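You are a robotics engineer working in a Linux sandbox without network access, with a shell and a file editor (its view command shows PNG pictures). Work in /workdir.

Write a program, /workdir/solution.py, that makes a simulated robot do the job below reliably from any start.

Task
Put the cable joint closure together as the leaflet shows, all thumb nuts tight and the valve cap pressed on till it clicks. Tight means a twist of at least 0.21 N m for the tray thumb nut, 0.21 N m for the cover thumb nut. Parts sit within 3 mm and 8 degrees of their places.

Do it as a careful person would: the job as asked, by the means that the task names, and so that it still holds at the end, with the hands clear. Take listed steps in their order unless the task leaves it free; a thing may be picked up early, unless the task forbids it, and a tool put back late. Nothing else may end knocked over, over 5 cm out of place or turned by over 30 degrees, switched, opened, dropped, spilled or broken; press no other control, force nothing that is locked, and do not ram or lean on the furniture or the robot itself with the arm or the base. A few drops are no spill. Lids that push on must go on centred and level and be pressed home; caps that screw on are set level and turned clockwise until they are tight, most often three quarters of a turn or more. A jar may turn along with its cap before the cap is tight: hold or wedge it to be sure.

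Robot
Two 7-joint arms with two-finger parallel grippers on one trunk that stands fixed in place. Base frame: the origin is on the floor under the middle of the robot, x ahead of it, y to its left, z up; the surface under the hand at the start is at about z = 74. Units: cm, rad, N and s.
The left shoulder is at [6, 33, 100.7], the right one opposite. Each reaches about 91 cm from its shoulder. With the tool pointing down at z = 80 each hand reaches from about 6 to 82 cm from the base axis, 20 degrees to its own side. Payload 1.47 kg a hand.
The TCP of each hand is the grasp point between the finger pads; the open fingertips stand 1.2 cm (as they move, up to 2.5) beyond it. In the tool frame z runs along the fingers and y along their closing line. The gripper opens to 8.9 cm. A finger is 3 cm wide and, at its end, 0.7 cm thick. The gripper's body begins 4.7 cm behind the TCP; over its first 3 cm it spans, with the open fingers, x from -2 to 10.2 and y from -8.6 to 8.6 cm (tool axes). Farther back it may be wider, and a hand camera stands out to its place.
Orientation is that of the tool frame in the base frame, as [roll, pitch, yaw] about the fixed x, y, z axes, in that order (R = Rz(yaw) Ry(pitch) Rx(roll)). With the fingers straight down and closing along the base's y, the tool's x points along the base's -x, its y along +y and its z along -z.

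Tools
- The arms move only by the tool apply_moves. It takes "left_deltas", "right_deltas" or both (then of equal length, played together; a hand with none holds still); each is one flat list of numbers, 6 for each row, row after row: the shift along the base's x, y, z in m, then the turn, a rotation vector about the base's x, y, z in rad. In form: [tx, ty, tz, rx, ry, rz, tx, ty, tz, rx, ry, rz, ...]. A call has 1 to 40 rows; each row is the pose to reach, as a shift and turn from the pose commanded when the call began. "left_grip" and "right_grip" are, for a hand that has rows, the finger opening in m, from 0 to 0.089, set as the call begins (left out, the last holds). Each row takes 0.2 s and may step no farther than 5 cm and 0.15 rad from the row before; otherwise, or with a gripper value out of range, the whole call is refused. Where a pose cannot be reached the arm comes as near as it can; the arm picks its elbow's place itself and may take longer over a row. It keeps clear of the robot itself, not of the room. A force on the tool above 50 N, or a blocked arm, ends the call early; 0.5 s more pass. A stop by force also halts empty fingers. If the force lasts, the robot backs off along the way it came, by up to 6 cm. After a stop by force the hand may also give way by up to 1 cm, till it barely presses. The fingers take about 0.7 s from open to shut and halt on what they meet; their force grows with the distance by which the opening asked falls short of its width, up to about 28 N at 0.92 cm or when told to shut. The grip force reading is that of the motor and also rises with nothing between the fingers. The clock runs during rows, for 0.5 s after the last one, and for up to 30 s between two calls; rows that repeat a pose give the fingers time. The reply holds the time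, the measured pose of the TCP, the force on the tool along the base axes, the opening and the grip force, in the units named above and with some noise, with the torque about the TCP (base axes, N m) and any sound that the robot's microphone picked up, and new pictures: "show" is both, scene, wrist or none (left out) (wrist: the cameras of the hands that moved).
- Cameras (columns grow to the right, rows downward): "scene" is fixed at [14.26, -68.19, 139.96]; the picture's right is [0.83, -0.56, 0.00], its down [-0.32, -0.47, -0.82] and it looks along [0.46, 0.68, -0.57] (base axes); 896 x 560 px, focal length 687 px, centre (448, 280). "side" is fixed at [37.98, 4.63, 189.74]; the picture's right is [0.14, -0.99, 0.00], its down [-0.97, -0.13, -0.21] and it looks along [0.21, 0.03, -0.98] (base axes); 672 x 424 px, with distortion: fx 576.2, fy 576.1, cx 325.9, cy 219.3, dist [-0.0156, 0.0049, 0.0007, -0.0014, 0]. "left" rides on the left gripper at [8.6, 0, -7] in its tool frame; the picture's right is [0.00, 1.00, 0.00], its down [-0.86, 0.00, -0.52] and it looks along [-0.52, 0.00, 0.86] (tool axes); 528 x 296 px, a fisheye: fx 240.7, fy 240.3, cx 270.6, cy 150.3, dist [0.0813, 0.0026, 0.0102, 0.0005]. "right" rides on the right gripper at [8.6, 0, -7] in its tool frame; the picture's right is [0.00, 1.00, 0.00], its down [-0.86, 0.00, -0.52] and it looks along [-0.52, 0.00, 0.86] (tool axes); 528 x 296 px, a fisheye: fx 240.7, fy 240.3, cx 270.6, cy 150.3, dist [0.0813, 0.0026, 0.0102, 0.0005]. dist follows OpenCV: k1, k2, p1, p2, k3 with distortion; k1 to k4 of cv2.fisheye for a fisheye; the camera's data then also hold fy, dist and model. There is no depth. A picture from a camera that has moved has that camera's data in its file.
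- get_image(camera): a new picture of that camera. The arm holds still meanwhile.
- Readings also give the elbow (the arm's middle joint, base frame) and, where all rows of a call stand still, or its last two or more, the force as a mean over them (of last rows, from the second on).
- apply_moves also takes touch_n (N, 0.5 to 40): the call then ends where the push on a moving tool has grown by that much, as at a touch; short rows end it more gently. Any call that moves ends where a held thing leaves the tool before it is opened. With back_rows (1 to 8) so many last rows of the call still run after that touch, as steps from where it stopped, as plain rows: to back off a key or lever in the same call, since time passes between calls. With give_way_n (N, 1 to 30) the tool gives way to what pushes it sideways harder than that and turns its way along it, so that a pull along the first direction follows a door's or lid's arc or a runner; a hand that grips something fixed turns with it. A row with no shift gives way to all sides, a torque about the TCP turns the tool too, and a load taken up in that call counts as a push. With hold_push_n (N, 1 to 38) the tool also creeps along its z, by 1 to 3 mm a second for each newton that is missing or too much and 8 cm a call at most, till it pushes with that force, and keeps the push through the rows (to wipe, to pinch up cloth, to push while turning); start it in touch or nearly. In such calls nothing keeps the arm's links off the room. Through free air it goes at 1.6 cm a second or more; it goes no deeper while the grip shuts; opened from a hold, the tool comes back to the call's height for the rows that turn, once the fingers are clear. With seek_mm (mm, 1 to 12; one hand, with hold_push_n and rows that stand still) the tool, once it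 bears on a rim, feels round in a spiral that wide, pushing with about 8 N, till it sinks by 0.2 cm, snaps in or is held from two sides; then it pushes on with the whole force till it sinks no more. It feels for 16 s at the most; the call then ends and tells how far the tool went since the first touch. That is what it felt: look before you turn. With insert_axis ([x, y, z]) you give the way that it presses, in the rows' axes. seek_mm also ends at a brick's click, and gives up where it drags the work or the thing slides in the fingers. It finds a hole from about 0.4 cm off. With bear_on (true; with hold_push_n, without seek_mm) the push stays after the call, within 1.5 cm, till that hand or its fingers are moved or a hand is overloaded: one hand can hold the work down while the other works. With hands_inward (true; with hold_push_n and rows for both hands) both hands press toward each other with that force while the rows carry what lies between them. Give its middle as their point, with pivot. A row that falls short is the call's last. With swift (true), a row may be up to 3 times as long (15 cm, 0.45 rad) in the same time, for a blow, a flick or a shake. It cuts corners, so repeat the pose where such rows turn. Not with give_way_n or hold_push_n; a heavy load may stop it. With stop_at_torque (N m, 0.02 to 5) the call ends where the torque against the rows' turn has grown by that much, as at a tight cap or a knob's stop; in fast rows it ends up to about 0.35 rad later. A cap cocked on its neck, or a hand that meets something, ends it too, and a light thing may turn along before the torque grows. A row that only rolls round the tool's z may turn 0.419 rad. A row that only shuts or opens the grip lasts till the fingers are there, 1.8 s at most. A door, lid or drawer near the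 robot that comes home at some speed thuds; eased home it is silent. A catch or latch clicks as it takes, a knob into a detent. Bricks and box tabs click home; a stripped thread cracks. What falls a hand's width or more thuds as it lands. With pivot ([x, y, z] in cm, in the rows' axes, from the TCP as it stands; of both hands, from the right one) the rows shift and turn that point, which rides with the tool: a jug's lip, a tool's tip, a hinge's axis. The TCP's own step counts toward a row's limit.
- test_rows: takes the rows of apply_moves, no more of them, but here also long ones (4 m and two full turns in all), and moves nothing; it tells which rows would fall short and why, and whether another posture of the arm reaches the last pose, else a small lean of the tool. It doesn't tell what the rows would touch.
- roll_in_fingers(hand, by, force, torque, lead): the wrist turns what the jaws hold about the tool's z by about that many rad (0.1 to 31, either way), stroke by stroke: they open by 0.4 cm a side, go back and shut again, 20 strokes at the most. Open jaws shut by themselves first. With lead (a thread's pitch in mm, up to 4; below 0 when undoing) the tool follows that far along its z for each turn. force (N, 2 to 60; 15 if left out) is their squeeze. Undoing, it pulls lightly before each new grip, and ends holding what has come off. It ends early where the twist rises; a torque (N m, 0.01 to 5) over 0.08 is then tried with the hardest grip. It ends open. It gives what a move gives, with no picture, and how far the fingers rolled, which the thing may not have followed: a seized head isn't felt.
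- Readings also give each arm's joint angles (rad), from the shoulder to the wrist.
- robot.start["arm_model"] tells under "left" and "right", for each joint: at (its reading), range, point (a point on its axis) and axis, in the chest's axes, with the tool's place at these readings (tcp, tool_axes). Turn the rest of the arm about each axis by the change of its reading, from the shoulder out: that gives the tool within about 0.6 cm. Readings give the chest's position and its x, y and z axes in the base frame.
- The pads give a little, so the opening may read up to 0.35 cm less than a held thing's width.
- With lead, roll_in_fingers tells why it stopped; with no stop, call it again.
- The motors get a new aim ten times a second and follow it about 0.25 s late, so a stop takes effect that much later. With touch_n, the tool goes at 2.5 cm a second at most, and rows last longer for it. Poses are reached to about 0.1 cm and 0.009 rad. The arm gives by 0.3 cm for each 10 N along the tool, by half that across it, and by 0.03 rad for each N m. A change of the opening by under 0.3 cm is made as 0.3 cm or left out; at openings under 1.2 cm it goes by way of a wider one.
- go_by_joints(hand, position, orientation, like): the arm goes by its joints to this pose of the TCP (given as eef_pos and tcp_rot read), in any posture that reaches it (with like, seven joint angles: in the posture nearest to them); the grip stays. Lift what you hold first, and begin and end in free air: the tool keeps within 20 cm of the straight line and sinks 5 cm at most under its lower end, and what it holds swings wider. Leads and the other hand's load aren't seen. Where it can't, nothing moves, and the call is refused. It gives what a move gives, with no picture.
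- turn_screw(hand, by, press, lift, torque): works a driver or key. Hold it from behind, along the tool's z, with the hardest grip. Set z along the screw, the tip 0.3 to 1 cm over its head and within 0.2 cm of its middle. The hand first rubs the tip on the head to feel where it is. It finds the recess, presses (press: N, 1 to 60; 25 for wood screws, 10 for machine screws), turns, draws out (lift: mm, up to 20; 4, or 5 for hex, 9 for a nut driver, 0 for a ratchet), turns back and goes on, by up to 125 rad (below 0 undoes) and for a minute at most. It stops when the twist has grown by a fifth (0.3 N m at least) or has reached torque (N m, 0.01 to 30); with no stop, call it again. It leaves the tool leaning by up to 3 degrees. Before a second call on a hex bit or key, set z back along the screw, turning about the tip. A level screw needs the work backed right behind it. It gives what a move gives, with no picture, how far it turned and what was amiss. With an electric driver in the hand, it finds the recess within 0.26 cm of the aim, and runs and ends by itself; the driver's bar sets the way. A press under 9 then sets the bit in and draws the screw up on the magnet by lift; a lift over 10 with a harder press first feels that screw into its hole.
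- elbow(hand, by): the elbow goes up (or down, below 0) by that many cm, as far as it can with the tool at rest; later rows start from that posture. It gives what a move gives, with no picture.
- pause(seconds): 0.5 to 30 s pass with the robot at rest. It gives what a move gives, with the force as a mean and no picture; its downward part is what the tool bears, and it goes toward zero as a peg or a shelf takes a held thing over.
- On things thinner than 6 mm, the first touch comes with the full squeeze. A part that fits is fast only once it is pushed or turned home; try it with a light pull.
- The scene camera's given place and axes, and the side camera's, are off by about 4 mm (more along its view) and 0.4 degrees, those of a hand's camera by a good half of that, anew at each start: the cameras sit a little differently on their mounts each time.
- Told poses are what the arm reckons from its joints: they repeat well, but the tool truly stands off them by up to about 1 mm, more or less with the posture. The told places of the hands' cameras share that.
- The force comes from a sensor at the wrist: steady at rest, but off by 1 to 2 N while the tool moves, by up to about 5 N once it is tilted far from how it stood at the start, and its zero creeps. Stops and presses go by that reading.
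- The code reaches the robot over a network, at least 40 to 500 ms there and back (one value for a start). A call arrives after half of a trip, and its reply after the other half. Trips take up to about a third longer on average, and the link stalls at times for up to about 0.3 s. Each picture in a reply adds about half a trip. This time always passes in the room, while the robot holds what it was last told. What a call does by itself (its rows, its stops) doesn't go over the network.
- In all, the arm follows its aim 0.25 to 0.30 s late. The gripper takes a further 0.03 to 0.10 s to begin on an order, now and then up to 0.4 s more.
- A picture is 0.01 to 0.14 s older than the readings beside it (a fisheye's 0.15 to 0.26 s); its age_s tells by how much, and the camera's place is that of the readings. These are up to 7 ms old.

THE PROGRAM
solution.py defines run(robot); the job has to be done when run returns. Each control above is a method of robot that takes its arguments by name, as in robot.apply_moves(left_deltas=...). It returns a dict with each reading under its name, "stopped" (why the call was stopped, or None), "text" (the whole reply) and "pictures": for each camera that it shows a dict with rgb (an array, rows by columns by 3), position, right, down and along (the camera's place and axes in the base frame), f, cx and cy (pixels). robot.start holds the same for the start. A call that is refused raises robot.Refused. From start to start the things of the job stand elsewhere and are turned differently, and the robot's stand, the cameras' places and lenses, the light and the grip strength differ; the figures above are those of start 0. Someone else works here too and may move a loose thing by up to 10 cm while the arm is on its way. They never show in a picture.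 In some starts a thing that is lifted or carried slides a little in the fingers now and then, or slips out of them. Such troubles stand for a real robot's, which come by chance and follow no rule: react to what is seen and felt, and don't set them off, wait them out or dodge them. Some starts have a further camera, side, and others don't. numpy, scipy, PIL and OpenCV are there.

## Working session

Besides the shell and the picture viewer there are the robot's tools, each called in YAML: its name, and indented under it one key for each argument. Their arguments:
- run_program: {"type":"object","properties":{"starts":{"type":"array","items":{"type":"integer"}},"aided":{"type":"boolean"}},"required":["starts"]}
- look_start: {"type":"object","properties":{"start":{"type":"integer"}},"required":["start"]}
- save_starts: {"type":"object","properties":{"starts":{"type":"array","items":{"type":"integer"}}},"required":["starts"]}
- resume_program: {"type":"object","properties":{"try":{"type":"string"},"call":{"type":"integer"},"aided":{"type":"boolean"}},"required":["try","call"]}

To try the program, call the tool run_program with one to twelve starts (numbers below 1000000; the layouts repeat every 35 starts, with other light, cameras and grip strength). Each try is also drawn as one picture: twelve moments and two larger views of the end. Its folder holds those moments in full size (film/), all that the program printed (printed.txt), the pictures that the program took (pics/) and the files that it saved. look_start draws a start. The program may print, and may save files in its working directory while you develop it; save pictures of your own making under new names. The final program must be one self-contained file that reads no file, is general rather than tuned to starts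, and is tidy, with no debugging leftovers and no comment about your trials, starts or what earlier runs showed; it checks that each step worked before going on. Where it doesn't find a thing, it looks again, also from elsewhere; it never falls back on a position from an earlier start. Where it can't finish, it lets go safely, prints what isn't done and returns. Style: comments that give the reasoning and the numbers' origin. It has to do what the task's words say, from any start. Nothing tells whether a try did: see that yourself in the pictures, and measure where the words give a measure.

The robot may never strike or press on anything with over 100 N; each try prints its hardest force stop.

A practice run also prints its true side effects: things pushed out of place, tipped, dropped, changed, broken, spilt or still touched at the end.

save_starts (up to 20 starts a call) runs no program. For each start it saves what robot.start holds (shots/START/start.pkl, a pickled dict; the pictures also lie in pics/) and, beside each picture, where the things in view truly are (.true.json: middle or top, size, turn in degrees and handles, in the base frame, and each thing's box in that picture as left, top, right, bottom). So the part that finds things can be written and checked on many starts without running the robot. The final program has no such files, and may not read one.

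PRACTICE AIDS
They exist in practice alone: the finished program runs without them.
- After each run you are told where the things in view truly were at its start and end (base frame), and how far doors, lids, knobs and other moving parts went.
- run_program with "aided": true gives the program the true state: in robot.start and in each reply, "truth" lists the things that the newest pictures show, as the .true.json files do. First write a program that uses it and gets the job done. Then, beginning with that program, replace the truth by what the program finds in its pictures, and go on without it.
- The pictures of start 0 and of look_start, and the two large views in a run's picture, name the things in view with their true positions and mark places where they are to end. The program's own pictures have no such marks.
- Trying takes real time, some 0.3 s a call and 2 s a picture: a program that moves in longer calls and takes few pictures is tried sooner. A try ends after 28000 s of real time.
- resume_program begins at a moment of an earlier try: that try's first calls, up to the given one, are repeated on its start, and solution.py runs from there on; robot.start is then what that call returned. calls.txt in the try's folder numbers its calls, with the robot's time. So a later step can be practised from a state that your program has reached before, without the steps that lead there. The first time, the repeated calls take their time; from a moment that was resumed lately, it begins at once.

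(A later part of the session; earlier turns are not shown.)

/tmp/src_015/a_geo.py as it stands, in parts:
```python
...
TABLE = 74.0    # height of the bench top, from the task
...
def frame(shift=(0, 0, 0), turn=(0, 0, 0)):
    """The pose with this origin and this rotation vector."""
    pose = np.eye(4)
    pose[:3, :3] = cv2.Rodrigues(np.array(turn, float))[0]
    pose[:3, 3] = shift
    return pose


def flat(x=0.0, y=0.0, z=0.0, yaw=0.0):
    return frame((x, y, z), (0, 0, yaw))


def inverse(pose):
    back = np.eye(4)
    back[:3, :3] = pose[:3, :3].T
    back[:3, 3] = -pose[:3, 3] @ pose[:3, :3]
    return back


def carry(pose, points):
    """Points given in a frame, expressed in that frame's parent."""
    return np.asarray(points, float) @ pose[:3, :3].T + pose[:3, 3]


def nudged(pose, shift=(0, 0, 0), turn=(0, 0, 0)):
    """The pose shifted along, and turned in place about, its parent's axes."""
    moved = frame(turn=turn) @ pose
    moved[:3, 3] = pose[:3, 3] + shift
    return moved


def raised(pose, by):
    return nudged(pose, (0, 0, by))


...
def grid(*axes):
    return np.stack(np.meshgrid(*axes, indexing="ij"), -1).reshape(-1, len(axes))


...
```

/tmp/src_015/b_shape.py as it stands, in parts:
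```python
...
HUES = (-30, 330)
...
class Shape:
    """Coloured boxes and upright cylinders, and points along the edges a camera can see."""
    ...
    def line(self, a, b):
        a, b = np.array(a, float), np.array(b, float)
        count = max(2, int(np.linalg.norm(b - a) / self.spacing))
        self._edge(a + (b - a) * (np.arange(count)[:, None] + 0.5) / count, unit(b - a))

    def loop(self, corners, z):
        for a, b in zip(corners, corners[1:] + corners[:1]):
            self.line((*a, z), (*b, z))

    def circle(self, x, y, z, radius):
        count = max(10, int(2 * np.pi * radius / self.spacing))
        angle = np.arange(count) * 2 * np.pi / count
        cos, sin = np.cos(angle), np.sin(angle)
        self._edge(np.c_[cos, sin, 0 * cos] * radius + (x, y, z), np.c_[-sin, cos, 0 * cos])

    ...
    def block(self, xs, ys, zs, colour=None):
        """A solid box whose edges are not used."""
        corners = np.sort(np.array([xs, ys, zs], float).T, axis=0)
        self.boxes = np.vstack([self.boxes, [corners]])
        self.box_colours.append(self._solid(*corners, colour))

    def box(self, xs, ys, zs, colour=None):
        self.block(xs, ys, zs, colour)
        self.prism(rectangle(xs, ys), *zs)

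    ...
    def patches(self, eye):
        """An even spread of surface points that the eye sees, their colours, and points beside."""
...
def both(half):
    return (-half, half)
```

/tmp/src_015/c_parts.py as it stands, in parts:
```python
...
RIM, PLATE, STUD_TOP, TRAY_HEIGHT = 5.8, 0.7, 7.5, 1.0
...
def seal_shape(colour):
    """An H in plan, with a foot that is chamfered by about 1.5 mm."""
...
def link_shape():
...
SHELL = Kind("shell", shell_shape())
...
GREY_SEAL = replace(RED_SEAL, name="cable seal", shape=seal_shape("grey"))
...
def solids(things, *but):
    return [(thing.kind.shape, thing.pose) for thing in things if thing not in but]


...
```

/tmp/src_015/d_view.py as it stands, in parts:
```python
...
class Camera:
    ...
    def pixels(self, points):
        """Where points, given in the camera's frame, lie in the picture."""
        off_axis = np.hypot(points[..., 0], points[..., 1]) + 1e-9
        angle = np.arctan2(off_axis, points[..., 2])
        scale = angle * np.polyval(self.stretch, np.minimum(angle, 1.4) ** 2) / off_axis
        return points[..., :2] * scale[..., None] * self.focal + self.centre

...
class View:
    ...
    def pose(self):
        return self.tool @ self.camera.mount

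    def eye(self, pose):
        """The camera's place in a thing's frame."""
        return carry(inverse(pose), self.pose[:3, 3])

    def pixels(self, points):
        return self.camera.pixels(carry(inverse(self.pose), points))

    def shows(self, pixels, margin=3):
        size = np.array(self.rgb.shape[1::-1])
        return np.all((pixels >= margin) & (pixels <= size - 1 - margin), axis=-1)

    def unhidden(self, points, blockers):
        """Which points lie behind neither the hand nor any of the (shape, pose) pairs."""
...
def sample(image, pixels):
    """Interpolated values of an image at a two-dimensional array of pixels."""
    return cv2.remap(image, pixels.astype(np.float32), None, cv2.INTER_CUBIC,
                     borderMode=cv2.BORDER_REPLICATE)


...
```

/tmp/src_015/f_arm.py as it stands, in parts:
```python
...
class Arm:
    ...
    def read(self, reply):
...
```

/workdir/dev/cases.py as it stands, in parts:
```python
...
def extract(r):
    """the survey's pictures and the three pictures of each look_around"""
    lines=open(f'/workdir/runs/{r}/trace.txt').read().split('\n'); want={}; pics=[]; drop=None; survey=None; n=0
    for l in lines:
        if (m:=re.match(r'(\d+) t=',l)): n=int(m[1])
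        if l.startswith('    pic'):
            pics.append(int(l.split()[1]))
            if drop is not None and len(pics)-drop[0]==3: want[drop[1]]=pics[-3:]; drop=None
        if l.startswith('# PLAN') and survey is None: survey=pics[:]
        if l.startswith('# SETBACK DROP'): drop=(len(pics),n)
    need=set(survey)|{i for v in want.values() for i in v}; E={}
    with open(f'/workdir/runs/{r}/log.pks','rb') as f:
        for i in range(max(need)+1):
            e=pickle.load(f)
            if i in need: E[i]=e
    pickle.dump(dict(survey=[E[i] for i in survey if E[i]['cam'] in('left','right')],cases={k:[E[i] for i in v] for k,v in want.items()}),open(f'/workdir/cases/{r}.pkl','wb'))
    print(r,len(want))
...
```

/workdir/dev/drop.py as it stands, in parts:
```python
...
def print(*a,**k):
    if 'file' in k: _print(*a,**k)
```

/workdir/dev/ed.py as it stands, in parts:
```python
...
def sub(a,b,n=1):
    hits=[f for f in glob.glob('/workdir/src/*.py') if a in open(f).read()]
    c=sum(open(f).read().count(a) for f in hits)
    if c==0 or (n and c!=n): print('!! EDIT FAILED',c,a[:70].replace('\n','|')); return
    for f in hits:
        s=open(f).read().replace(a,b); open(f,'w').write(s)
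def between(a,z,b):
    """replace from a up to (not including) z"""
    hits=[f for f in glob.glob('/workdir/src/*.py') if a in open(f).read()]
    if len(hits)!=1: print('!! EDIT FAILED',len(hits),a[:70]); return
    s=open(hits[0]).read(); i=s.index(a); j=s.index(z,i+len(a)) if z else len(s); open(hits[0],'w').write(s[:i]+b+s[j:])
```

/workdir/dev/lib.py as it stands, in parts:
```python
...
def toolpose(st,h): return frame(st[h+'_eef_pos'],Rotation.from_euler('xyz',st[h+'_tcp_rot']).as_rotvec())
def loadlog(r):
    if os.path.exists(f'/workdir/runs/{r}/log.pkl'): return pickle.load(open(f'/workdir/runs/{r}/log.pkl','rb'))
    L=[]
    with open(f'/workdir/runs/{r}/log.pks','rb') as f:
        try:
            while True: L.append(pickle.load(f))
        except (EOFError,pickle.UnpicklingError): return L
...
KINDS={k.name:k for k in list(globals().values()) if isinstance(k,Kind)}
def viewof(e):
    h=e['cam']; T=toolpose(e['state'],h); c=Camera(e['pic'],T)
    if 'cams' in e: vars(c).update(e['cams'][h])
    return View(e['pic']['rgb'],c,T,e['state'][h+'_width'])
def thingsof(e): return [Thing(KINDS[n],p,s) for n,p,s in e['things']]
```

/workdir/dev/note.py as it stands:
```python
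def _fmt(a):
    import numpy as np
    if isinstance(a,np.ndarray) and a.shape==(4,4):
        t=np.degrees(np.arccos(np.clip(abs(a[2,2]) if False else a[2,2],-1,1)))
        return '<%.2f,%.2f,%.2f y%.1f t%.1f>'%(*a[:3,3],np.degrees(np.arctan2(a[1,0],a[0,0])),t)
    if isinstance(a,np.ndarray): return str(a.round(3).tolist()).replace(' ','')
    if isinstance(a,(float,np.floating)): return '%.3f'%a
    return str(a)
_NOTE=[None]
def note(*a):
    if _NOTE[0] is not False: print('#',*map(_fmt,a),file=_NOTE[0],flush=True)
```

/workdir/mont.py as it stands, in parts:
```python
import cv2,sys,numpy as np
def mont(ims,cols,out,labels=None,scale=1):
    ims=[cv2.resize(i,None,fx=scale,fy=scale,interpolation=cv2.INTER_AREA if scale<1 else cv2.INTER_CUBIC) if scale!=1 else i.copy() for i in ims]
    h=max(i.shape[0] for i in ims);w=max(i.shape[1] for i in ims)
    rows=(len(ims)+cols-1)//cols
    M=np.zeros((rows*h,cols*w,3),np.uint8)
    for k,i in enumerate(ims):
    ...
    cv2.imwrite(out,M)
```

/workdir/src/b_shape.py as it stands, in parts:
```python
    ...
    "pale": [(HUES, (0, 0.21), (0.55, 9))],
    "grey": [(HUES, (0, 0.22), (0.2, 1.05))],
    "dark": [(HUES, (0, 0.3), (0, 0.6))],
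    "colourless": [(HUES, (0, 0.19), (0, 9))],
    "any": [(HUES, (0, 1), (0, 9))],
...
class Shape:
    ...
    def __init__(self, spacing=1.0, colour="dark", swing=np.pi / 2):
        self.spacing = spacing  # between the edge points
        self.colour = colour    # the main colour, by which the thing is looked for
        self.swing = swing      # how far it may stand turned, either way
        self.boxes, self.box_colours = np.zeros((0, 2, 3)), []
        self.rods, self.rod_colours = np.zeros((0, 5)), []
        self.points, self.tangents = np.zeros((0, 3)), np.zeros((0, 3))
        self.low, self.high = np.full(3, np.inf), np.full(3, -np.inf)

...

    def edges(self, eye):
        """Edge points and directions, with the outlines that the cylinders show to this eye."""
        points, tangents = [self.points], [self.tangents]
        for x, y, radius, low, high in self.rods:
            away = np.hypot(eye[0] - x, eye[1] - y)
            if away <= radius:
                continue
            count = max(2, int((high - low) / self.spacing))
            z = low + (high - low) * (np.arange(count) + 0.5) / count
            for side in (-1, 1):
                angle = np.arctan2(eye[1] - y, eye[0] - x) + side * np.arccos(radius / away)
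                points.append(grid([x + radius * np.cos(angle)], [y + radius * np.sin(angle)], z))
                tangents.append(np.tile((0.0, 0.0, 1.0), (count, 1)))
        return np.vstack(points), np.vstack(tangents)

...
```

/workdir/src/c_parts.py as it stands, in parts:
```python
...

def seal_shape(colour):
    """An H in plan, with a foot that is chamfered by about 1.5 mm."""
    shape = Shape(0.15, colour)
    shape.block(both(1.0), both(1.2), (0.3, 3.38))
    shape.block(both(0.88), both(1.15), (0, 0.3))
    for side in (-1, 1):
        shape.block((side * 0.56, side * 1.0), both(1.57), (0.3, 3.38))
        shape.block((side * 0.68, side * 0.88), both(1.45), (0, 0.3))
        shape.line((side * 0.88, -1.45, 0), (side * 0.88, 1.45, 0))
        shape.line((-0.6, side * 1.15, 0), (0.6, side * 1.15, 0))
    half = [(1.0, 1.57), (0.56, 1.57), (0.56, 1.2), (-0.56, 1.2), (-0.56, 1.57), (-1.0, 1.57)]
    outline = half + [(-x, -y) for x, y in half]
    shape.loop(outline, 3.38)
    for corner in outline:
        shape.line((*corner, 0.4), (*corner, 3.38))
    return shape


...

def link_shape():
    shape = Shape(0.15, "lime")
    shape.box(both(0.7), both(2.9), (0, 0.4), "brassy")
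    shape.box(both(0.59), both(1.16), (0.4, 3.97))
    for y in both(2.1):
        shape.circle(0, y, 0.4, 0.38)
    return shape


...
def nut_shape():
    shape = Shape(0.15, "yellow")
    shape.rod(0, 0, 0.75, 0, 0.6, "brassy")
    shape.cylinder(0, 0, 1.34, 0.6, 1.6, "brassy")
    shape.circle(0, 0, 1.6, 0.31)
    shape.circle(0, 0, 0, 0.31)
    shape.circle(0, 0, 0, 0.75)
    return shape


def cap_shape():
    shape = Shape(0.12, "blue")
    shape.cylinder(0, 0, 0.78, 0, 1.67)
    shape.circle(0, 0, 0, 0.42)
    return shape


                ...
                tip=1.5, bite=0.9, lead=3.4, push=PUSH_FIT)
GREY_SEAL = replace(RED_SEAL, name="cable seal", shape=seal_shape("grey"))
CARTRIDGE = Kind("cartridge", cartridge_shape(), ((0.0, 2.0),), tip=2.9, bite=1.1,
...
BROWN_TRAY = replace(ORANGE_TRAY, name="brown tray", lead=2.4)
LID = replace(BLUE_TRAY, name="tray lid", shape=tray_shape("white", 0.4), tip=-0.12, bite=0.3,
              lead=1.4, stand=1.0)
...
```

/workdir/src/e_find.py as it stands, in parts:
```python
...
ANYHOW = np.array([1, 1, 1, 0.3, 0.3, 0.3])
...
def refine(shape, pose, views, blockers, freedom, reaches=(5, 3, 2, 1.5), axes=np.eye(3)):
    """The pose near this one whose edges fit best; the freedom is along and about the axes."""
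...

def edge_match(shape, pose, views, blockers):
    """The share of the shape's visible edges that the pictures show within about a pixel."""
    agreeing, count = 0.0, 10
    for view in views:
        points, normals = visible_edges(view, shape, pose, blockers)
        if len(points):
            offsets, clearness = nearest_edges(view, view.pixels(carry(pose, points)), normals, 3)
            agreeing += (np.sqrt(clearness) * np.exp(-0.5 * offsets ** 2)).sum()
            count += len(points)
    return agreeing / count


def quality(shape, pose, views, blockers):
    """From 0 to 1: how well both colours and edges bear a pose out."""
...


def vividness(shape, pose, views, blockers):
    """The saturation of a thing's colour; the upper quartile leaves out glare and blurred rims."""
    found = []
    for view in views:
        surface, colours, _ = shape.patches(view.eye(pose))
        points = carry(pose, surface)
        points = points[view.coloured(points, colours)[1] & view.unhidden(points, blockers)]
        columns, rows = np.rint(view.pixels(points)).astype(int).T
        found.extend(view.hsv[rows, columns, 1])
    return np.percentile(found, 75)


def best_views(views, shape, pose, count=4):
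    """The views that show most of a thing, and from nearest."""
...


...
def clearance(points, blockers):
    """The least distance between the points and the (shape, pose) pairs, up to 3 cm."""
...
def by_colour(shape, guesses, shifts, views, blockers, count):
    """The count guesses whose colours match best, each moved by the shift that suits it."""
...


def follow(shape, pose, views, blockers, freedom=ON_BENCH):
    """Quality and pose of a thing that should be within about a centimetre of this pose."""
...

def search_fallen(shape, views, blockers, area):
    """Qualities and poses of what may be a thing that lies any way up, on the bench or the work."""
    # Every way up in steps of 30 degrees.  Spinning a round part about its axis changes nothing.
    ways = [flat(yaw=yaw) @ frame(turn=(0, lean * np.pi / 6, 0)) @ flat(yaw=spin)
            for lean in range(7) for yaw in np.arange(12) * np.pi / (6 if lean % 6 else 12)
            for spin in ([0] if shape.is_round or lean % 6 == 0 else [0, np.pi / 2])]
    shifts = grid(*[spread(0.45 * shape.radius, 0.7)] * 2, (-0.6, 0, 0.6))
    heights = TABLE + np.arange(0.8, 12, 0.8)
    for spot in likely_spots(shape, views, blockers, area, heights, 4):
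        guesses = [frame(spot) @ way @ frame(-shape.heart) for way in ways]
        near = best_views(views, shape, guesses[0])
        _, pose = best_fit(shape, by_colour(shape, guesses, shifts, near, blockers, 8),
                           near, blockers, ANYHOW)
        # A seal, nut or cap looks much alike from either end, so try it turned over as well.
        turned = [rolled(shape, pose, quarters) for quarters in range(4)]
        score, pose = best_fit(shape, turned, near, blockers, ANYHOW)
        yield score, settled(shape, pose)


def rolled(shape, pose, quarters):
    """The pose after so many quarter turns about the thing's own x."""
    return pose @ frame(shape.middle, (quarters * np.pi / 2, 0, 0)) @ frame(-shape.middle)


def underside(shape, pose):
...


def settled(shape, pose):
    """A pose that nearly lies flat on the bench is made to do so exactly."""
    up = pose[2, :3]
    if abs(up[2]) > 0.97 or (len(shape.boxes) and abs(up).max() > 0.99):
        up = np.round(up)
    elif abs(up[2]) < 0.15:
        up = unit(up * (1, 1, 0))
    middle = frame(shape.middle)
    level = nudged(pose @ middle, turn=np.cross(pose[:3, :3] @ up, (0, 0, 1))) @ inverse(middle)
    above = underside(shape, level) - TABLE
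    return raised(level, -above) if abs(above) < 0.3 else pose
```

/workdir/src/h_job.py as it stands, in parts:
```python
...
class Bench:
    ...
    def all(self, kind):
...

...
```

```bash
cd /workdir; cat > dev/caselib.py <<'E'
exec(open('/workdir/dev/lib.py').read()); _NOTE[0]=False
TN={'blanking seal':'blanking seal','cable seal':'cable seal','cartridge':'desiccant cartridge','earth link':'earth link','tray lid':'tray lid','cover':'closure cover','tray thumb nut':'tray thumb nut','cover thumb nut':'cover thumb nut','valve cap':'none'}
def cases(pat='*'):
    for f in sorted(glob.glob(f'/workdir/cases/{pat}.pkl')):
        D=pickle.load(open(f,'rb'))
        for n,es in D['cases'].items():
            e=es[-1]; k=KINDS[e['kind']]; T=thingsof(e)
            th=max([t for t in T if t.kind is k and t.seat is None],key=lambda t:t.pose[2,3])
            tr=[t for x in es for t in x['state'].get('truth',[]) if t['name']==TN.get(k.name,'splice tray')]
            tr=[t for t in tr if all(np.linalg.norm(carry(o.pose,o.kind.shape.middle)-t['centre'])>0.9 for o in T if o is not th and TN.get(o.kind.name,'splice tray')==t['name'])]
            tr=min(tr,key=lambda t:np.linalg.norm(th.pose[:2,3]-t['centre'][:2]),default=None)
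            yield f'{f[-7:-4]}@{n}',D,es,T,th,tr
E
python3 - <<'E'
exec(open('dev/caselib.py').read())
ims=[]
for name,D,es,T,th,tr in cases():
    V=[viewof(e) for e in es]; c=np.array(tr['centre']) if tr else np.r_[th.pose[:2,3],76]
    print(name,th.kind.name[:9],th.pose[:3,3].round(0),tr and (tr['centre'],tr['tilt']))
    v=min(V,key=lambda v:np.linalg.norm((v.pixels(c)-(264,120))*(0.5,1))); u=v.pixels(c)
    im=cv2.resize(cv2.getRectSubPix(v.rgb.astype('u1')[...,::-1].copy(),(110,110),(float(u[0]),float(u[1]))),(176,176),interpolation=cv2.INTER_CUBIC)
    cv2.putText(im,name+' '+th.kind.name[:7],(2,12),0,0.4,(255,0,255),1); ims.append(im)
while len(ims)%8: ims.append(ims[0]*0)
cv2.imwrite('v/m.png',np.vstack([np.hstack(ims[i:i+8]) for i in range(0,len(ims),8)]))
E
```

```text
212@27 blanking  [70.  8. 82.] ([67.5, 1.7, 75.7], 180)
212@116 cable sea [53. 13. 85.] ([38.9, 20.9, 75.6], 90)
212@218 cable sea [ 56. -15.  86.] ([56.0, -15.3, 76.5], 0)
212@347 cartridge [ 62. -22.  84.] ([64.5, -22.8, 75.0], 90)
212@487 blue tray [ 54. -38.  87.] ([52.7, -38.9, 74.5], 0)
212@511 orange tr [56. -2. 87.] ([51.9, -2.3, 78.7], 106)
212@1002 cover thu [41. -6. 86.] ([32.6, -3.2, 74.8], 180)
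212@1663 cover thu [63.  5. 86.] ([48.9, 4.5, 80.6], 180)
214@26 blanking  [31. -1. 82.] ([27.4, 9.0, 75.0], 90)
214@61 cable sea [42. 12. 86.] ([45.0, 3.9, 75.0], 90)
214@129 cable sea [59. -5. 85.] ([52.2, -4.3, 76.5], 180)
214@170 blanking  [55. -7. 85.] ([55.1, -8.2, 76.5], 0)
214@300 cartridge [54. 14. 84.] ([51.7, 10.4, 75.8], 90)
214@378 earth lin [56. -8. 84.] ([57.9, -11.0, 75.6], 69)
214@412 blue tray [ 54. -14.  87.] ([54.0, -17.1, 75.3], 15)
214@505 orange tr [62.  6. 87.] ([65.9, 5.3, 77.5], 90)
214@963 cover thu [58. 15. 86.] ([60.3, 14.0, 76.2], 90)
214@1024 cover thu [56.  7. 86.] ([60.8, 11.1, 76.2], 90)
214@1171 cover thu [41. 20. 82.] ([60.6, 11.2, 76.2], 90)
215@25 blanking  [59. 27. 85.] ([59.3, 27.2, 78.1], 0)
215@45 cable sea [55. 25. 86.] ([54.3, 25.8, 77.5], 22)
215@120 cable sea [69. 24. 85.] ([66.2, 20.3, 75.0], 90)
215@155 blanking  [68. 14. 82.] ([70.9, 17.4, 75.0], 90)
215@229 cartridge [56. 19. 83.] ([56.1, 21.4, 75.8], 90)
215@264 earth lin [63. -3. 84.] ([55.1, -10.4, 74.7], 92)
215@303 blue tray [58. 13. 87.] ([55.1, 12.0, 77.3], 56)
215@879 cover thu [53. 23. 86.] ([52.5, 22.3, 80.9], 36)
215@913 cover thu [46. 19. 86.] ([46.1, 18.5, 74.8], 0)
215@942 cover thu [50.  6. 86.] None
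216@26 blanking  [57. 18. 85.] ([56.3, 13.7, 77.3], 100)
216@85 cable sea [55. 18. 85.] ([53.5, 16.5, 77.1], 108)
216@427 earth lin [56. -4. 84.] ([39.3, -6.1, 75.7], 92)
216@518 blue tray [56.  8. 87.] ([53.7, 7.6, 74.5], 0)
216@1076 cover thu [40. 11. 86.] ([44.0, 10.2, 74.8], 0)
216@1206 cover thu [42.  8. 82.] ([37.3, -3.0, 74.8], 180)
216@1293 cover thu [66. 18. 86.] None
216@1392 valve cap [ 73. -14.  86.] None
```

View /workdir/v/m.png

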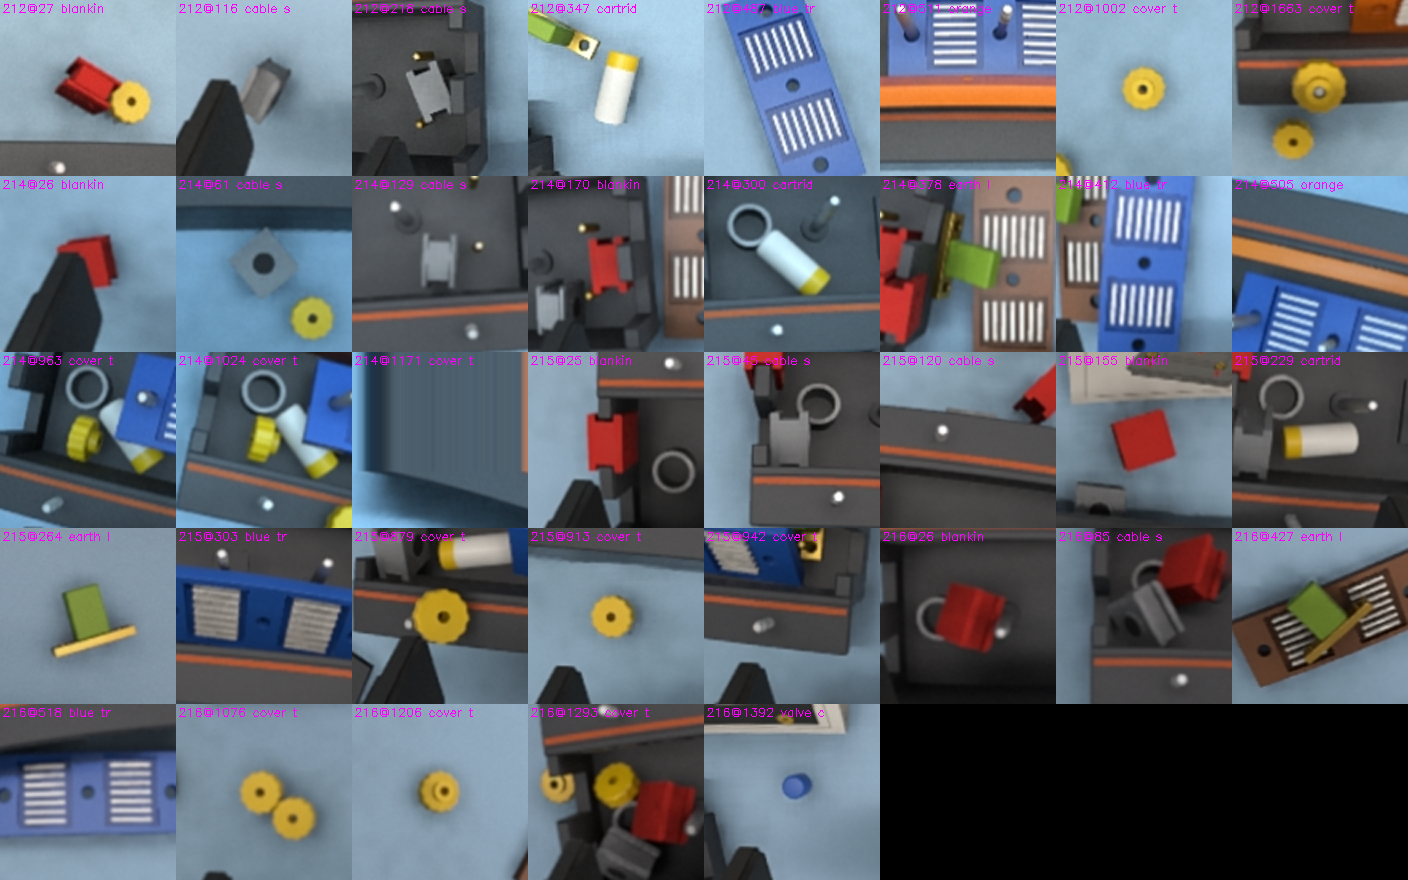

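```bash
cd /workdir; python3 - <<'E'
exec(open('dev/caselib.py').read())
# close views of seals whose truth is known
out=[]
for r in ('016_start212','016_start214','016_start215','016_start216'):
    seen=[]
    with open(f'runs/{r}/log.pks','rb') as f:
        try:
            while True:
                e=pickle.load(f)
                if 'cams' not in e or e['cam'] not in('left','right'): continue
                h=e['cam']; C=toolpose(e['state'],h)@e['cams'][h]['mount']
                for t in e['state'].get('truth',[]):
                    if 'seal' in t['name']:
                        p=carry(inverse(C),t['centre']); d=np.linalg.norm(p)
                        if d<21 and abs(p[0])<0.7*p[2] and -0.5*p[2]<p[1]<0.1*p[2] and t['centre'][2]<77:
                            key=np.r_[C[:3,3],t['centre']]
                            if all(np.linalg.norm(key-k)>3 for k in seen):
                                seen.append(key); out.append((r,e,t,d))
        except EOFError: pass
import collections
print(collections.Counter((r[-3:],t['name'][:5],t['tilt']//45) for r,e,t,d in out))
keep=[];cnt=collections.Counter()
for o in sorted(out,key=lambda o:o[3]):
    k=(o[0],tuple(np.round(o[2]['centre'])),o[2]['tilt']//45)
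    if cnt[k]<5: cnt[k]+=1; keep.append(o)
pickle.dump(keep,open('v/seals.pkl','wb')); print(len(keep))
ims=[]
for lo,hi,n in((170,181,12),(80,100,6),(0,5,6)):
  for r,e,t,d in [o for o in keep if lo<=o[2]['tilt']<hi][:n]:
    v=viewof(e); u=v.pixels(np.array(t['centre'])); s=int(1300/d)
    im=cv2.resize(cv2.getRectSubPix(v.rgb.astype('u1')[...,::-1].copy(),(s,s),(float(u[0]),float(u[1]))),(230,230),interpolation=cv2.INTER_CUBIC)
    cv2.putText(im,f'{t["tilt"]} d{d:.0f}',(2,12),0,0.45,(255,0,255),1); ims.append(im)
while len(ims)%6: ims.append(ims[0]*0)
cv2.imwrite('v/m.png',np.vstack([np.hstack(ims[i:i+6]) for i in range(0,len(ims),6)]))
E
```

```text
Counter({('212', 'blank', 0): 12, ('214', 'blank', 0): 11, ('216', 'cable', 0): 10, ('212', 'blank', 4): 9, ('214', 'cable', 4): 5, ('216', 'blank', 2): 5, ('216', 'cable', 2): 4, ('214', 'cable', 2): 3, ('215', 'cable', 2): 3, ('212', 'cable', 0): 2, ('214', 'cable', 0): 2, ('215', 'blank', 0): 2, ('215', 'cable', 0): 2, ('216', 'blank', 0): 2, ('212', 'cable', 2): 1, ('214', 'blank', 2): 1, ('215', 'blank', 2): 1})
67
```

View /workdir/v/m.png

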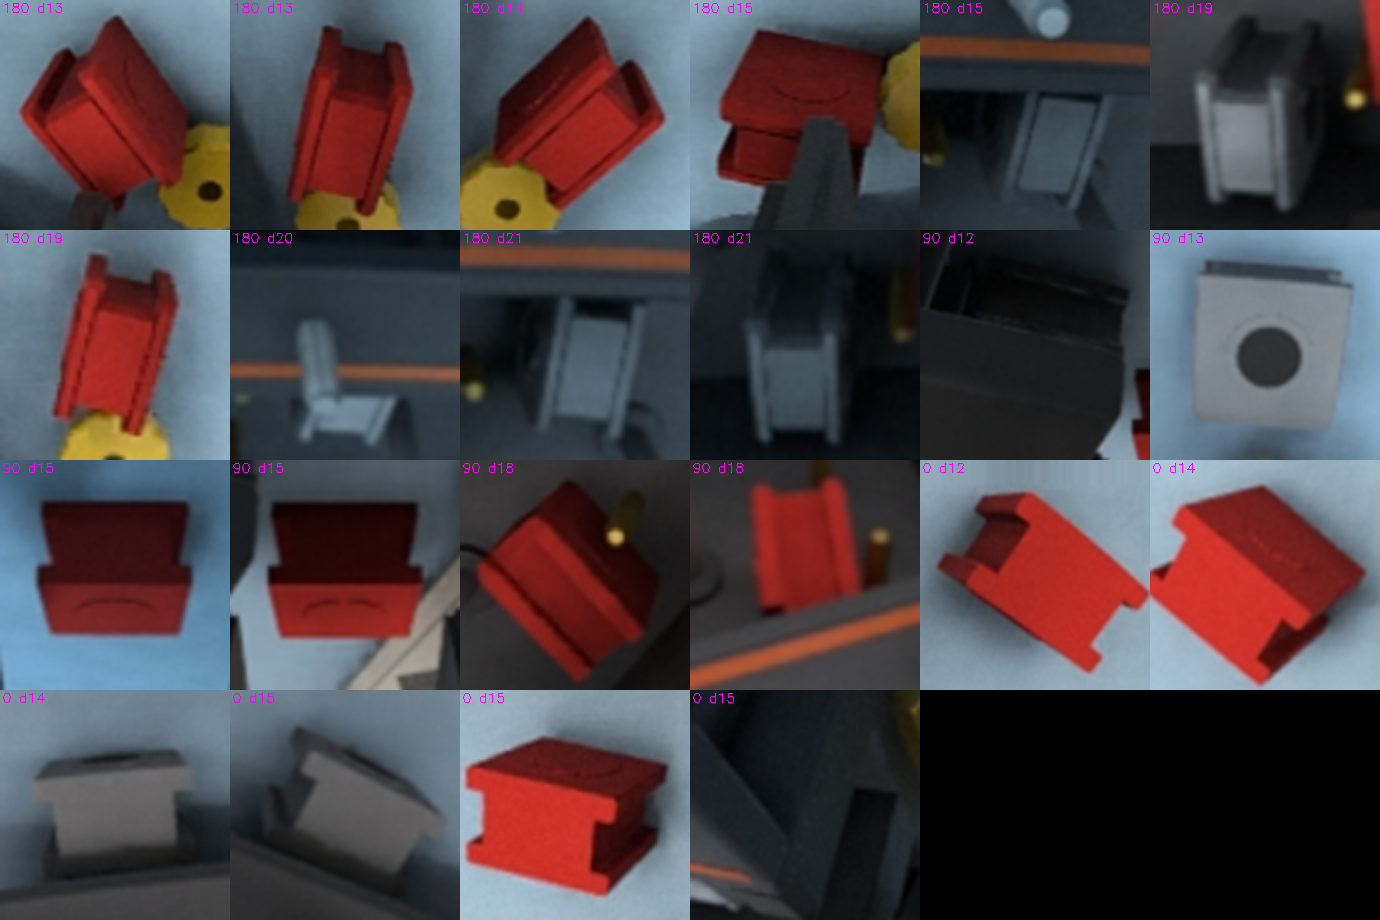

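```bash
cd /workdir; python3 - <<'E'
exec(open('dev/caselib.py').read())
def vals(v,shape,pose,bl):
    s,c,_=shape.patches(v.eye(pose)); p=carry(pose,s); p=p[v.unhidden(p,bl)]; px=np.rint(v.pixels(p)).astype(int); px=px[v.shows(px)]
    return v.hsv[px[:,1],px[:,0]]
for name,D,es,T,th,tr in cases():
    if th.kind is not GREY_SEAL: continue
    V=[viewof(e) for e in es]; sh=T[0]
    a=np.vstack([vals(v,SHELL.shape,sh.pose,solids(T,sh,th)) for v in V])
    ball=Shape(); ball.block(both(.8),both(.8),both(.9))
    b=np.vstack([vals(v,ball,frame(tr['centre']),solids(T,th)) for v in V])
    print(name,'shell V',np.percentile(a[:,2],[10,50,75,85]),'S',np.percentile(a[:,1],[50,80]),'| seal',len(b),*( [np.percentile(b[:,2],[10,30,50,90]),np.percentile(b[:,1],[50,90])] if len(b) else []))
for o in pickle.load(open('v/seals.pkl','rb')):
    r,e,t,d=o
    if t['name']!='cable seal': continue
    v=viewof(e); T=thingsof(e); ball=Shape(); ball.block(both(.8),both(.8),both(.9))
    b=vals(v,ball,frame(t['centre']),solids(T[:1])); a=vals(v,SHELL.shape,T[0].pose,[])
    if len(b)>30 and len(a)>10: print(r[-3:],e['call'],t['centre'][2],t['tilt'],round(d),np.percentile(b[:,2],[10,50,90]),np.percentile(b[:,1],[50,90]),'shell',np.percentile(a[:,2],[50,80]),np.percentile(a[:,1],[50]),'mat',v.masks[0].mean().round(2))
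E
```

```text
212@116 shell V [0.206 0.391 0.444 0.464] S [0.077 0.116] | seal 229 [0.381 0.506 0.537 0.633] [0.083 0.17 ]
212@218 shell V [0.159 0.373 0.431 0.462] S [0.08  0.114] | seal 280 [0.382 0.663 0.691 0.761] [0.069 0.077]
214@61 shell V [0.269 0.432 0.478 0.507] S [0.108 0.166] | seal 302 [0.268 0.341 0.619 0.75 ] [0.08  0.148]
214@129 shell V [0.155 0.4   0.489 0.841] S [0.098 0.264] | seal 227 [0.145 0.335 0.52  0.786] [0.079 0.107]
215@45 shell V [0.158 0.363 0.42  0.457] S [0.058 0.086] | seal 313 [0.283 0.43  0.618 0.745] [0.057 0.078]
215@120 shell V [0.118 0.301 0.378 0.662] S [0.074 0.3  ] | seal 241 [0.079 0.212 0.365 0.454] [0.055 0.094]
216@85 shell V [0.16  0.34  0.417 0.439] S [0.065 0.092] | seal 302 [0.298 0.38  0.495 0.642] [0.06  0.083]
215 163 75.0 90 12 [0.068 0.192 0.201] [0.199 0.225] shell [0.23  0.394] [0.165] mat 0.26
214 958 75.0 90 13 [0.267 0.668 0.761] [0.067 0.076] shell [0.44  0.476] [0.101] mat 0.68
216 1368 75.7 0 14 [0.468 0.604 0.641] [0.056 0.066] shell [0.317 0.443] [0.073] mat 0.38
216 1360 76.9 101 14 [0.239 0.346 0.447] [0.049 0.059] shell [0.248 0.364] [0.07] mat 0.2
216 1375 75.7 0 15 [0.397 0.581 0.635] [0.053 0.087] shell [0.322 0.436] [0.071] mat 0.49
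212 213 75.7 0 15 [0.284 0.364 0.427] [0.086 0.213] shell [0.228 0.322] [0.271] mat 0.65
214 124 75.7 0 15 [0.299 0.416 0.437] [0.113 0.245] shell [0.264 0.803] [0.324] mat 0.47
215 115 75.7 0 15 [0.249 0.345 0.413] [0.065 0.226] shell [0.269 0.476] [0.118] mat 0.59
214 56 75.7 0 15 [0.306 0.377 0.403] [0.095 0.194] shell [0.315 0.496] [0.261] mat 0.57
215 40 75.7 0 15 [0.262 0.384 0.435] [0.075 0.207] shell [0.194 0.382] [0.252] mat 0.76
216 908 75.7 0 15 [0.115 0.206 0.405] [0.124 0.175] shell [0.333 0.648] [0.146] mat 0.43
216 1381 75.7 0 16 [0.265 0.498 0.659] [0.057 0.179] shell [0.273 0.365] [0.086] mat 0.5
216 942 75.7 0 17 [0.095 0.2   0.384] [0.171 0.269] shell [0.171 0.541] [0.127] mat 0.42
216 1301 76.9 101 19 [0.207 0.217 0.412] [0.213 0.24 ] shell [0.225 0.517] [0.249] mat 0.35
215 162 75.0 90 19 [0.23  0.237 0.254] [0.076 0.087] shell [0.321 0.461] [0.097] mat 0.25
214 283 76.5 180 19 [0.163 0.446 0.67 ] [0.077 0.092] shell [0.393 0.48 ] [0.095] mat 0.35
214 957 75.0 90 19 [0.274 0.615 0.786] [0.063 0.075] shell [0.453 0.525] [0.094] mat 0.59
216 1359 76.9 101 20 [0.242 0.371 0.497] [0.051 0.06 ] shell [0.312 0.434] [0.072] mat 0.32
215 176 75.0 90 20 [0.286 0.411 0.557] [0.054 0.062] shell [0.341 0.427] [0.08] mat 0.36
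214 75 75.0 90 20 [0.26  0.588 0.694] [0.089 0.145] shell [0.351 0.413] [0.128] mat 0.47
214 191 76.5 180 21 [0.201 0.504 0.547] [0.125 0.163] shell [0.342 0.426] [0.162] mat 0.36
214 258 76.5 180 21 [0.136 0.329 0.474] [0.138 0.26 ] shell [0.299 0.464] [0.172] mat 0.3
```

```bash
cd /workdir; python3 - <<'E'
exec(open('dev/caselib.py').read())
L=loadlog('015_start211'); ims=[]; last={}
for e in L:
    if e.get('kind','').endswith('tray') and not e['holding'] and e['state'][e['cam']+'_eef_pos'][2]<81: last[e['kind']]=e
xs=np.arange(-7.2,7.2,0.02); ys=np.arange(-2.8,2.8,0.02)
for k,e in last.items():
    v=viewof(e); th=[t for t in thingsof(e) if t.kind.name==k][0]; P=follow(th.kind.shape,th.pose,[v],[])[1]
    px=v.pixels(carry(P,grid(xs,ys,[0.95]))).reshape(len(xs),len(ys),2)
    im=sample(v.rgb,px); ims.append(im.transpose(1,0,2))
    prof=sample(v.hsv,px)[:,100:180,1].mean(1); w=prof<0.5*(prof.min()+np.median(prof)); ed=xs[np.flatnonzero(np.diff(w))]
    print(k,ed.round(2), prof.min())
cv2.imwrite('v/m.png',np.clip(np.vstack([np.hstack(ims[:2]),np.hstack(ims[2:])]),0,255).astype('u1')[...,::-1])
E
```

```text
blue tray [-7.1  -4.16 -1.4   1.46  4.1   7.06] 0.24830727
orange tray [-7.04  1.6   4.02  7.06] 0.05873384
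green tray [-4.18 -1.46  1.48  4.12  7.12] 0.20327501
brown tray [-7.08 -6.8  -4.08 -1.3   1.58  4.14  7.02  7.12] 0.07286324
```

View /workdir/v/m.png

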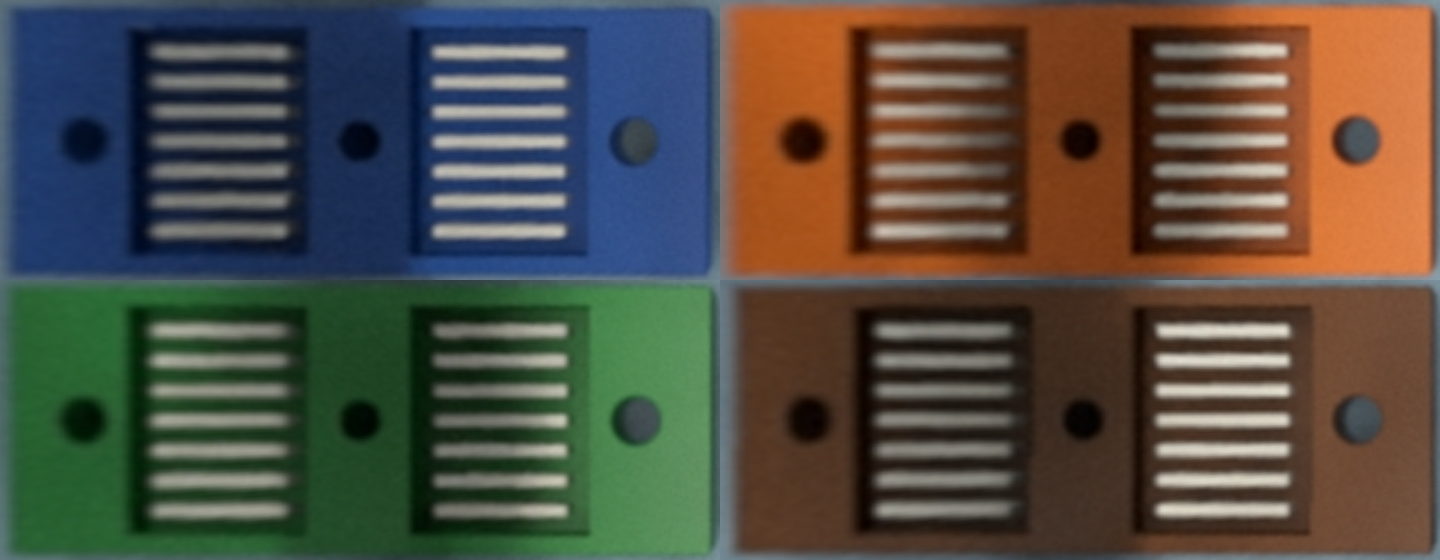

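```bash
cd /workdir; cp -r src /tmp/src_016; python3 - <<'E'
exec(open('/workdir/dev/ed.py').read())
sub('''    "grey": [(HUES, (0, 0.22), (0.2, 1.05))],
''','''    "grey": [(HUES, (0, 0.22), (0.2, 1.05))],
    "lit grey": [(HUES, (0, 0.2), (0.52, 0.95))],   # the shell stays under 0.5
''')
sub('''        self.boxes, self.box_colours = np.zeros((0, 2, 3)), []
''','''        self.marks = None       # lines that tell its top from its underside
        self.boxes, self.box_colours = np.zeros((0, 2, 3)), []
''')
sub('''    def edges(self, eye):''','''    def face(self, z):
        """Start the marks, which lie on the end face at this height and show only from its side."""
        self.marks = Shape(self.spacing)
        self.marks.block(both(9), both(9), (z, self.middle[2]))
        return self.marks

    def edges(self, eye):''')
between('''def seal_shape(colour):''','''def link_shape():''','''def seal_shape(colour, lit=None):
    """An H in plan, with a foot that is chamfered by about 1.5 mm and has two grooves."""
    shape = Shape(0.15, lit or colour)
    shape.block(both(1.0), both(1.2), (0.3, 3.38), colour)
    shape.block(both(0.88), both(1.15), (0, 0.3), colour)
    foot = shape.face(0)
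    for side in (-1, 1):
        shape.block((side * 0.56, side * 1.0), both(1.57), (0.3, 3.38), colour)
        shape.block((side * 0.68, side * 0.88), both(1.45), (0, 0.3), colour)
        shape.line((side * 0.88, -1.45, 0), (side * 0.88, 1.45, 0))
        shape.line((-0.6, side * 1.15, 0), (0.6, side * 1.15, 0))
        foot.line((side * 0.57, -1, 0), (side * 0.57, 1, 0))
    half = [(1.0, 1.57), (0.56, 1.57), (0.56, 1.2), (-0.56, 1.2), (-0.56, 1.57), (-1.0, 1.57)]
    outline = half + [(-x, -y) for x, y in half]
    shape.loop(outline, 3.38)
    for corner in outline:
        shape.line((*corner, 0.4), (*corner, 3.38))
    return shape


def lid_shape(colour="white", height=0.4):
    shape = Shape(0.25, colour)
    shape.box(both(7.0), both(2.7), (0, height), "pale" if colour == "white" else colour)
    for x, radius in ((-5.5, 0.48), (0, 0.41), (5.5, 0.48)):
        shape.circle(x, 0, 0, radius)
        shape.circle(x, 0, height, radius)
    return shape


def tray_shape(colour):
    """A thicker lid, with two pockets of seven white sleeves each."""
    shape = lid_shape(colour, TRAY_HEIGHT)
    top = shape.face(TRAY_HEIGHT)
    for side in (-1, 1):
        shape.block((side * 1.0, side * 4.6), both(2.1), (0.5, TRAY_HEIGHT + 0.001), "any")
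        for y in np.linspace(-1.95, 1.95, 14):
            top.line((side * 2.3, y, TRAY_HEIGHT), (side * 3.3, y, TRAY_HEIGHT))
    return shape


''')
sub('''    shape.circle(0, 0, 0, 0.75)
''','''    shape.circle(0, 0, 0, 0.75)
    shape.face(0).circle(0, 0, 0, 0.75)
''')
sub('''    shape.circle(0, 0, 0, 0.42)
''','''    shape.face(0).circle(0, 0, 0, 0.42)
''')
sub('seal_shape("grey")','seal_shape("grey", "lit grey")')
sub('tray_shape("white", 0.4)','lid_shape()')
sub('''def edge_match(shape, pose, views, blockers):
    """The share of the shape's visible edges that the pictures show within about a pixel."""''','''def edge_match(shape, pose, views, blockers, par=0.0):
    """The share of a shape's visible edges that the pictures show to about a pixel, less par."""''')
sub("(np.sqrt(clearness) * np.exp(-0.5 * offsets ** 2)).sum()","(np.sqrt(clearness) * np.exp(-0.5 * offsets ** 2) - par).sum()")
sub('''def vividness(shape''','''def credibility(shape, pose, views, blockers):
    """The quality of a fallen thing's pose, with what else speaks for or against that pose.

    A thing neither floats nor sinks into another, an end face shows its own marks, and upright is
    the likeliest way to land.
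    """
    footing = min(underside(shape, pose) - TABLE, clearance(carry(pose, shape.points), blockers))
    marks = edge_match(shape.marks, pose, views, blockers, par=0.25) if shape.marks else 0
    return (quality(shape, pose, views, blockers) - np.clip(0.4 * (abs(footing) - 0.15), 0, 0.15)
            + 0.25 * marks + 0.02 * (pose[2, 2] > 0.9))


def vividness(shape''')
between('''def search_fallen(''','''def rolled(''','''def fit_fallen(shape, spot, views, blockers, hints=()):
    """Credibility and pose of a thing that lies any way up, with its colour at this spot."""
    # Every way up in steps of 30 degrees.  Spinning a round part about its axis changes nothing.
    ways = [flat(yaw=yaw) @ frame(turn=(0, lean * np.pi / 6, 0)) @ flat(yaw=spin)
            for lean in range(7) for yaw in np.arange(12) * np.pi / (6 if lean % 6 else 12)
            for spin in ([0] if shape.is_round or lean % 6 == 0 else [0, np.pi / 2])
            if not (shape.is_round and lean % 6 == 0 and yaw)]
    guesses = [frame(spot) @ way @ frame(-shape.heart) for way in ways]
    views, reach = best_views(views, shape, guesses[0]), 0.4 + 0.3 * shape.radius
    shifts = grid(*[np.linspace(-reach, reach, 7)] * 3)

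    def best(guesses):
        poses = [settled(shape, refine(shape, guess, views, blockers, ANYHOW)) for guess in guesses]
        return max(((credibility(shape, pose, views, blockers), pose) for pose in poses), key=first)

    _, pose = best([*hints, *by_colour(shape, guesses, shifts, views, blockers, 16)])
    # Most parts look much alike from either end, so the best fit is tried turned over as well.
    return best([rolled(shape, pose, quarters) for quarters in range(4)])


''')
between('''def settled(''',None,'''def settled(shape, pose):
    """A pose that nearly lies flat on the bench is made to do so exactly."""
    if shape.is_round:
        pose = pose @ flat(yaw=np.arctan2(pose[2, 1], pose[2, 0]))     # so that its y is level
    middle, up = frame(shape.middle), pose[:3, :3] @ np.round(pose[2, :3])
    level = nudged(pose @ middle, turn=np.cross(up, (0, 0, 1))) @ inverse(middle)
    above = underside(shape, level) - TABLE
    lies_flat = np.arccos(min(1, abs(pose[2, :3]).max())) < min(0.25, 0.4 / shape.radius)
    return raised(level, -above) if lies_flat and abs(above) < 0.2 else pose


''')
E
tail -20 src/e_find.py; grep -n "spread" src/*.py; cat dev/ed.py
```

```text
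def rolled(shape, pose, quarters):
    """The pose after so many quarter turns about the thing's own x."""
    return pose @ frame(shape.middle, (quarters * np.pi / 2, 0, 0)) @ frame(-shape.middle)


def underside(shape, pose):
    return carry(pose, shape.points)[:, 2].min()


def settled(shape, pose):
    """A pose that nearly lies flat on the bench is made to do so exactly."""
    if shape.is_round:
        pose = pose @ flat(yaw=np.arctan2(pose[2, 1], pose[2, 0]))     # so that its y is level
    middle, up = frame(shape.middle), pose[:3, :3] @ np.round(pose[2, :3])
    level = nudged(pose @ middle, turn=np.cross(up, (0, 0, 1))) @ inverse(middle)
    above = underside(shape, level) - TABLE
    lies_flat = np.arccos(min(1, abs(pose[2, :3]).max())) < min(0.25, 0.4 / shape.radius)
    return raised(level, -above) if lies_flat and abs(above) < 0.2 else pose


src/a_geo.py:92:def spread(half, step):
src/b_shape.py:159:        """An even spread of surface points that the eye sees, their colours, and points beside."""
import glob
def sub(a,b,n=1):
    hits=[f for f in glob.glob('/workdir/src/*.py') if a in open(f).read()]
    c=sum(open(f).read().count(a) for f in hits)
    if c==0 or (n and c!=n): print('!! EDIT FAILED',c,a[:70].replace('\n','|')); return
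    for f in hits:
        s=open(f).read().replace(a,b); open(f,'w').write(s)
def between(a,z,b):
    """replace from a up to (not including) z"""
    hits=[f for f in glob.glob('/workdir/src/*.py') if a in open(f).read()]
    if len(hits)!=1: print('!! EDIT FAILED',len(hits),a[:70]); return
    s=open(hits[0]).read(); i=s.index(a); j=s.index(z,i+len(a)) if z else len(s); open(hits[0],'w').write(s[:i]+b+s[j:])
```

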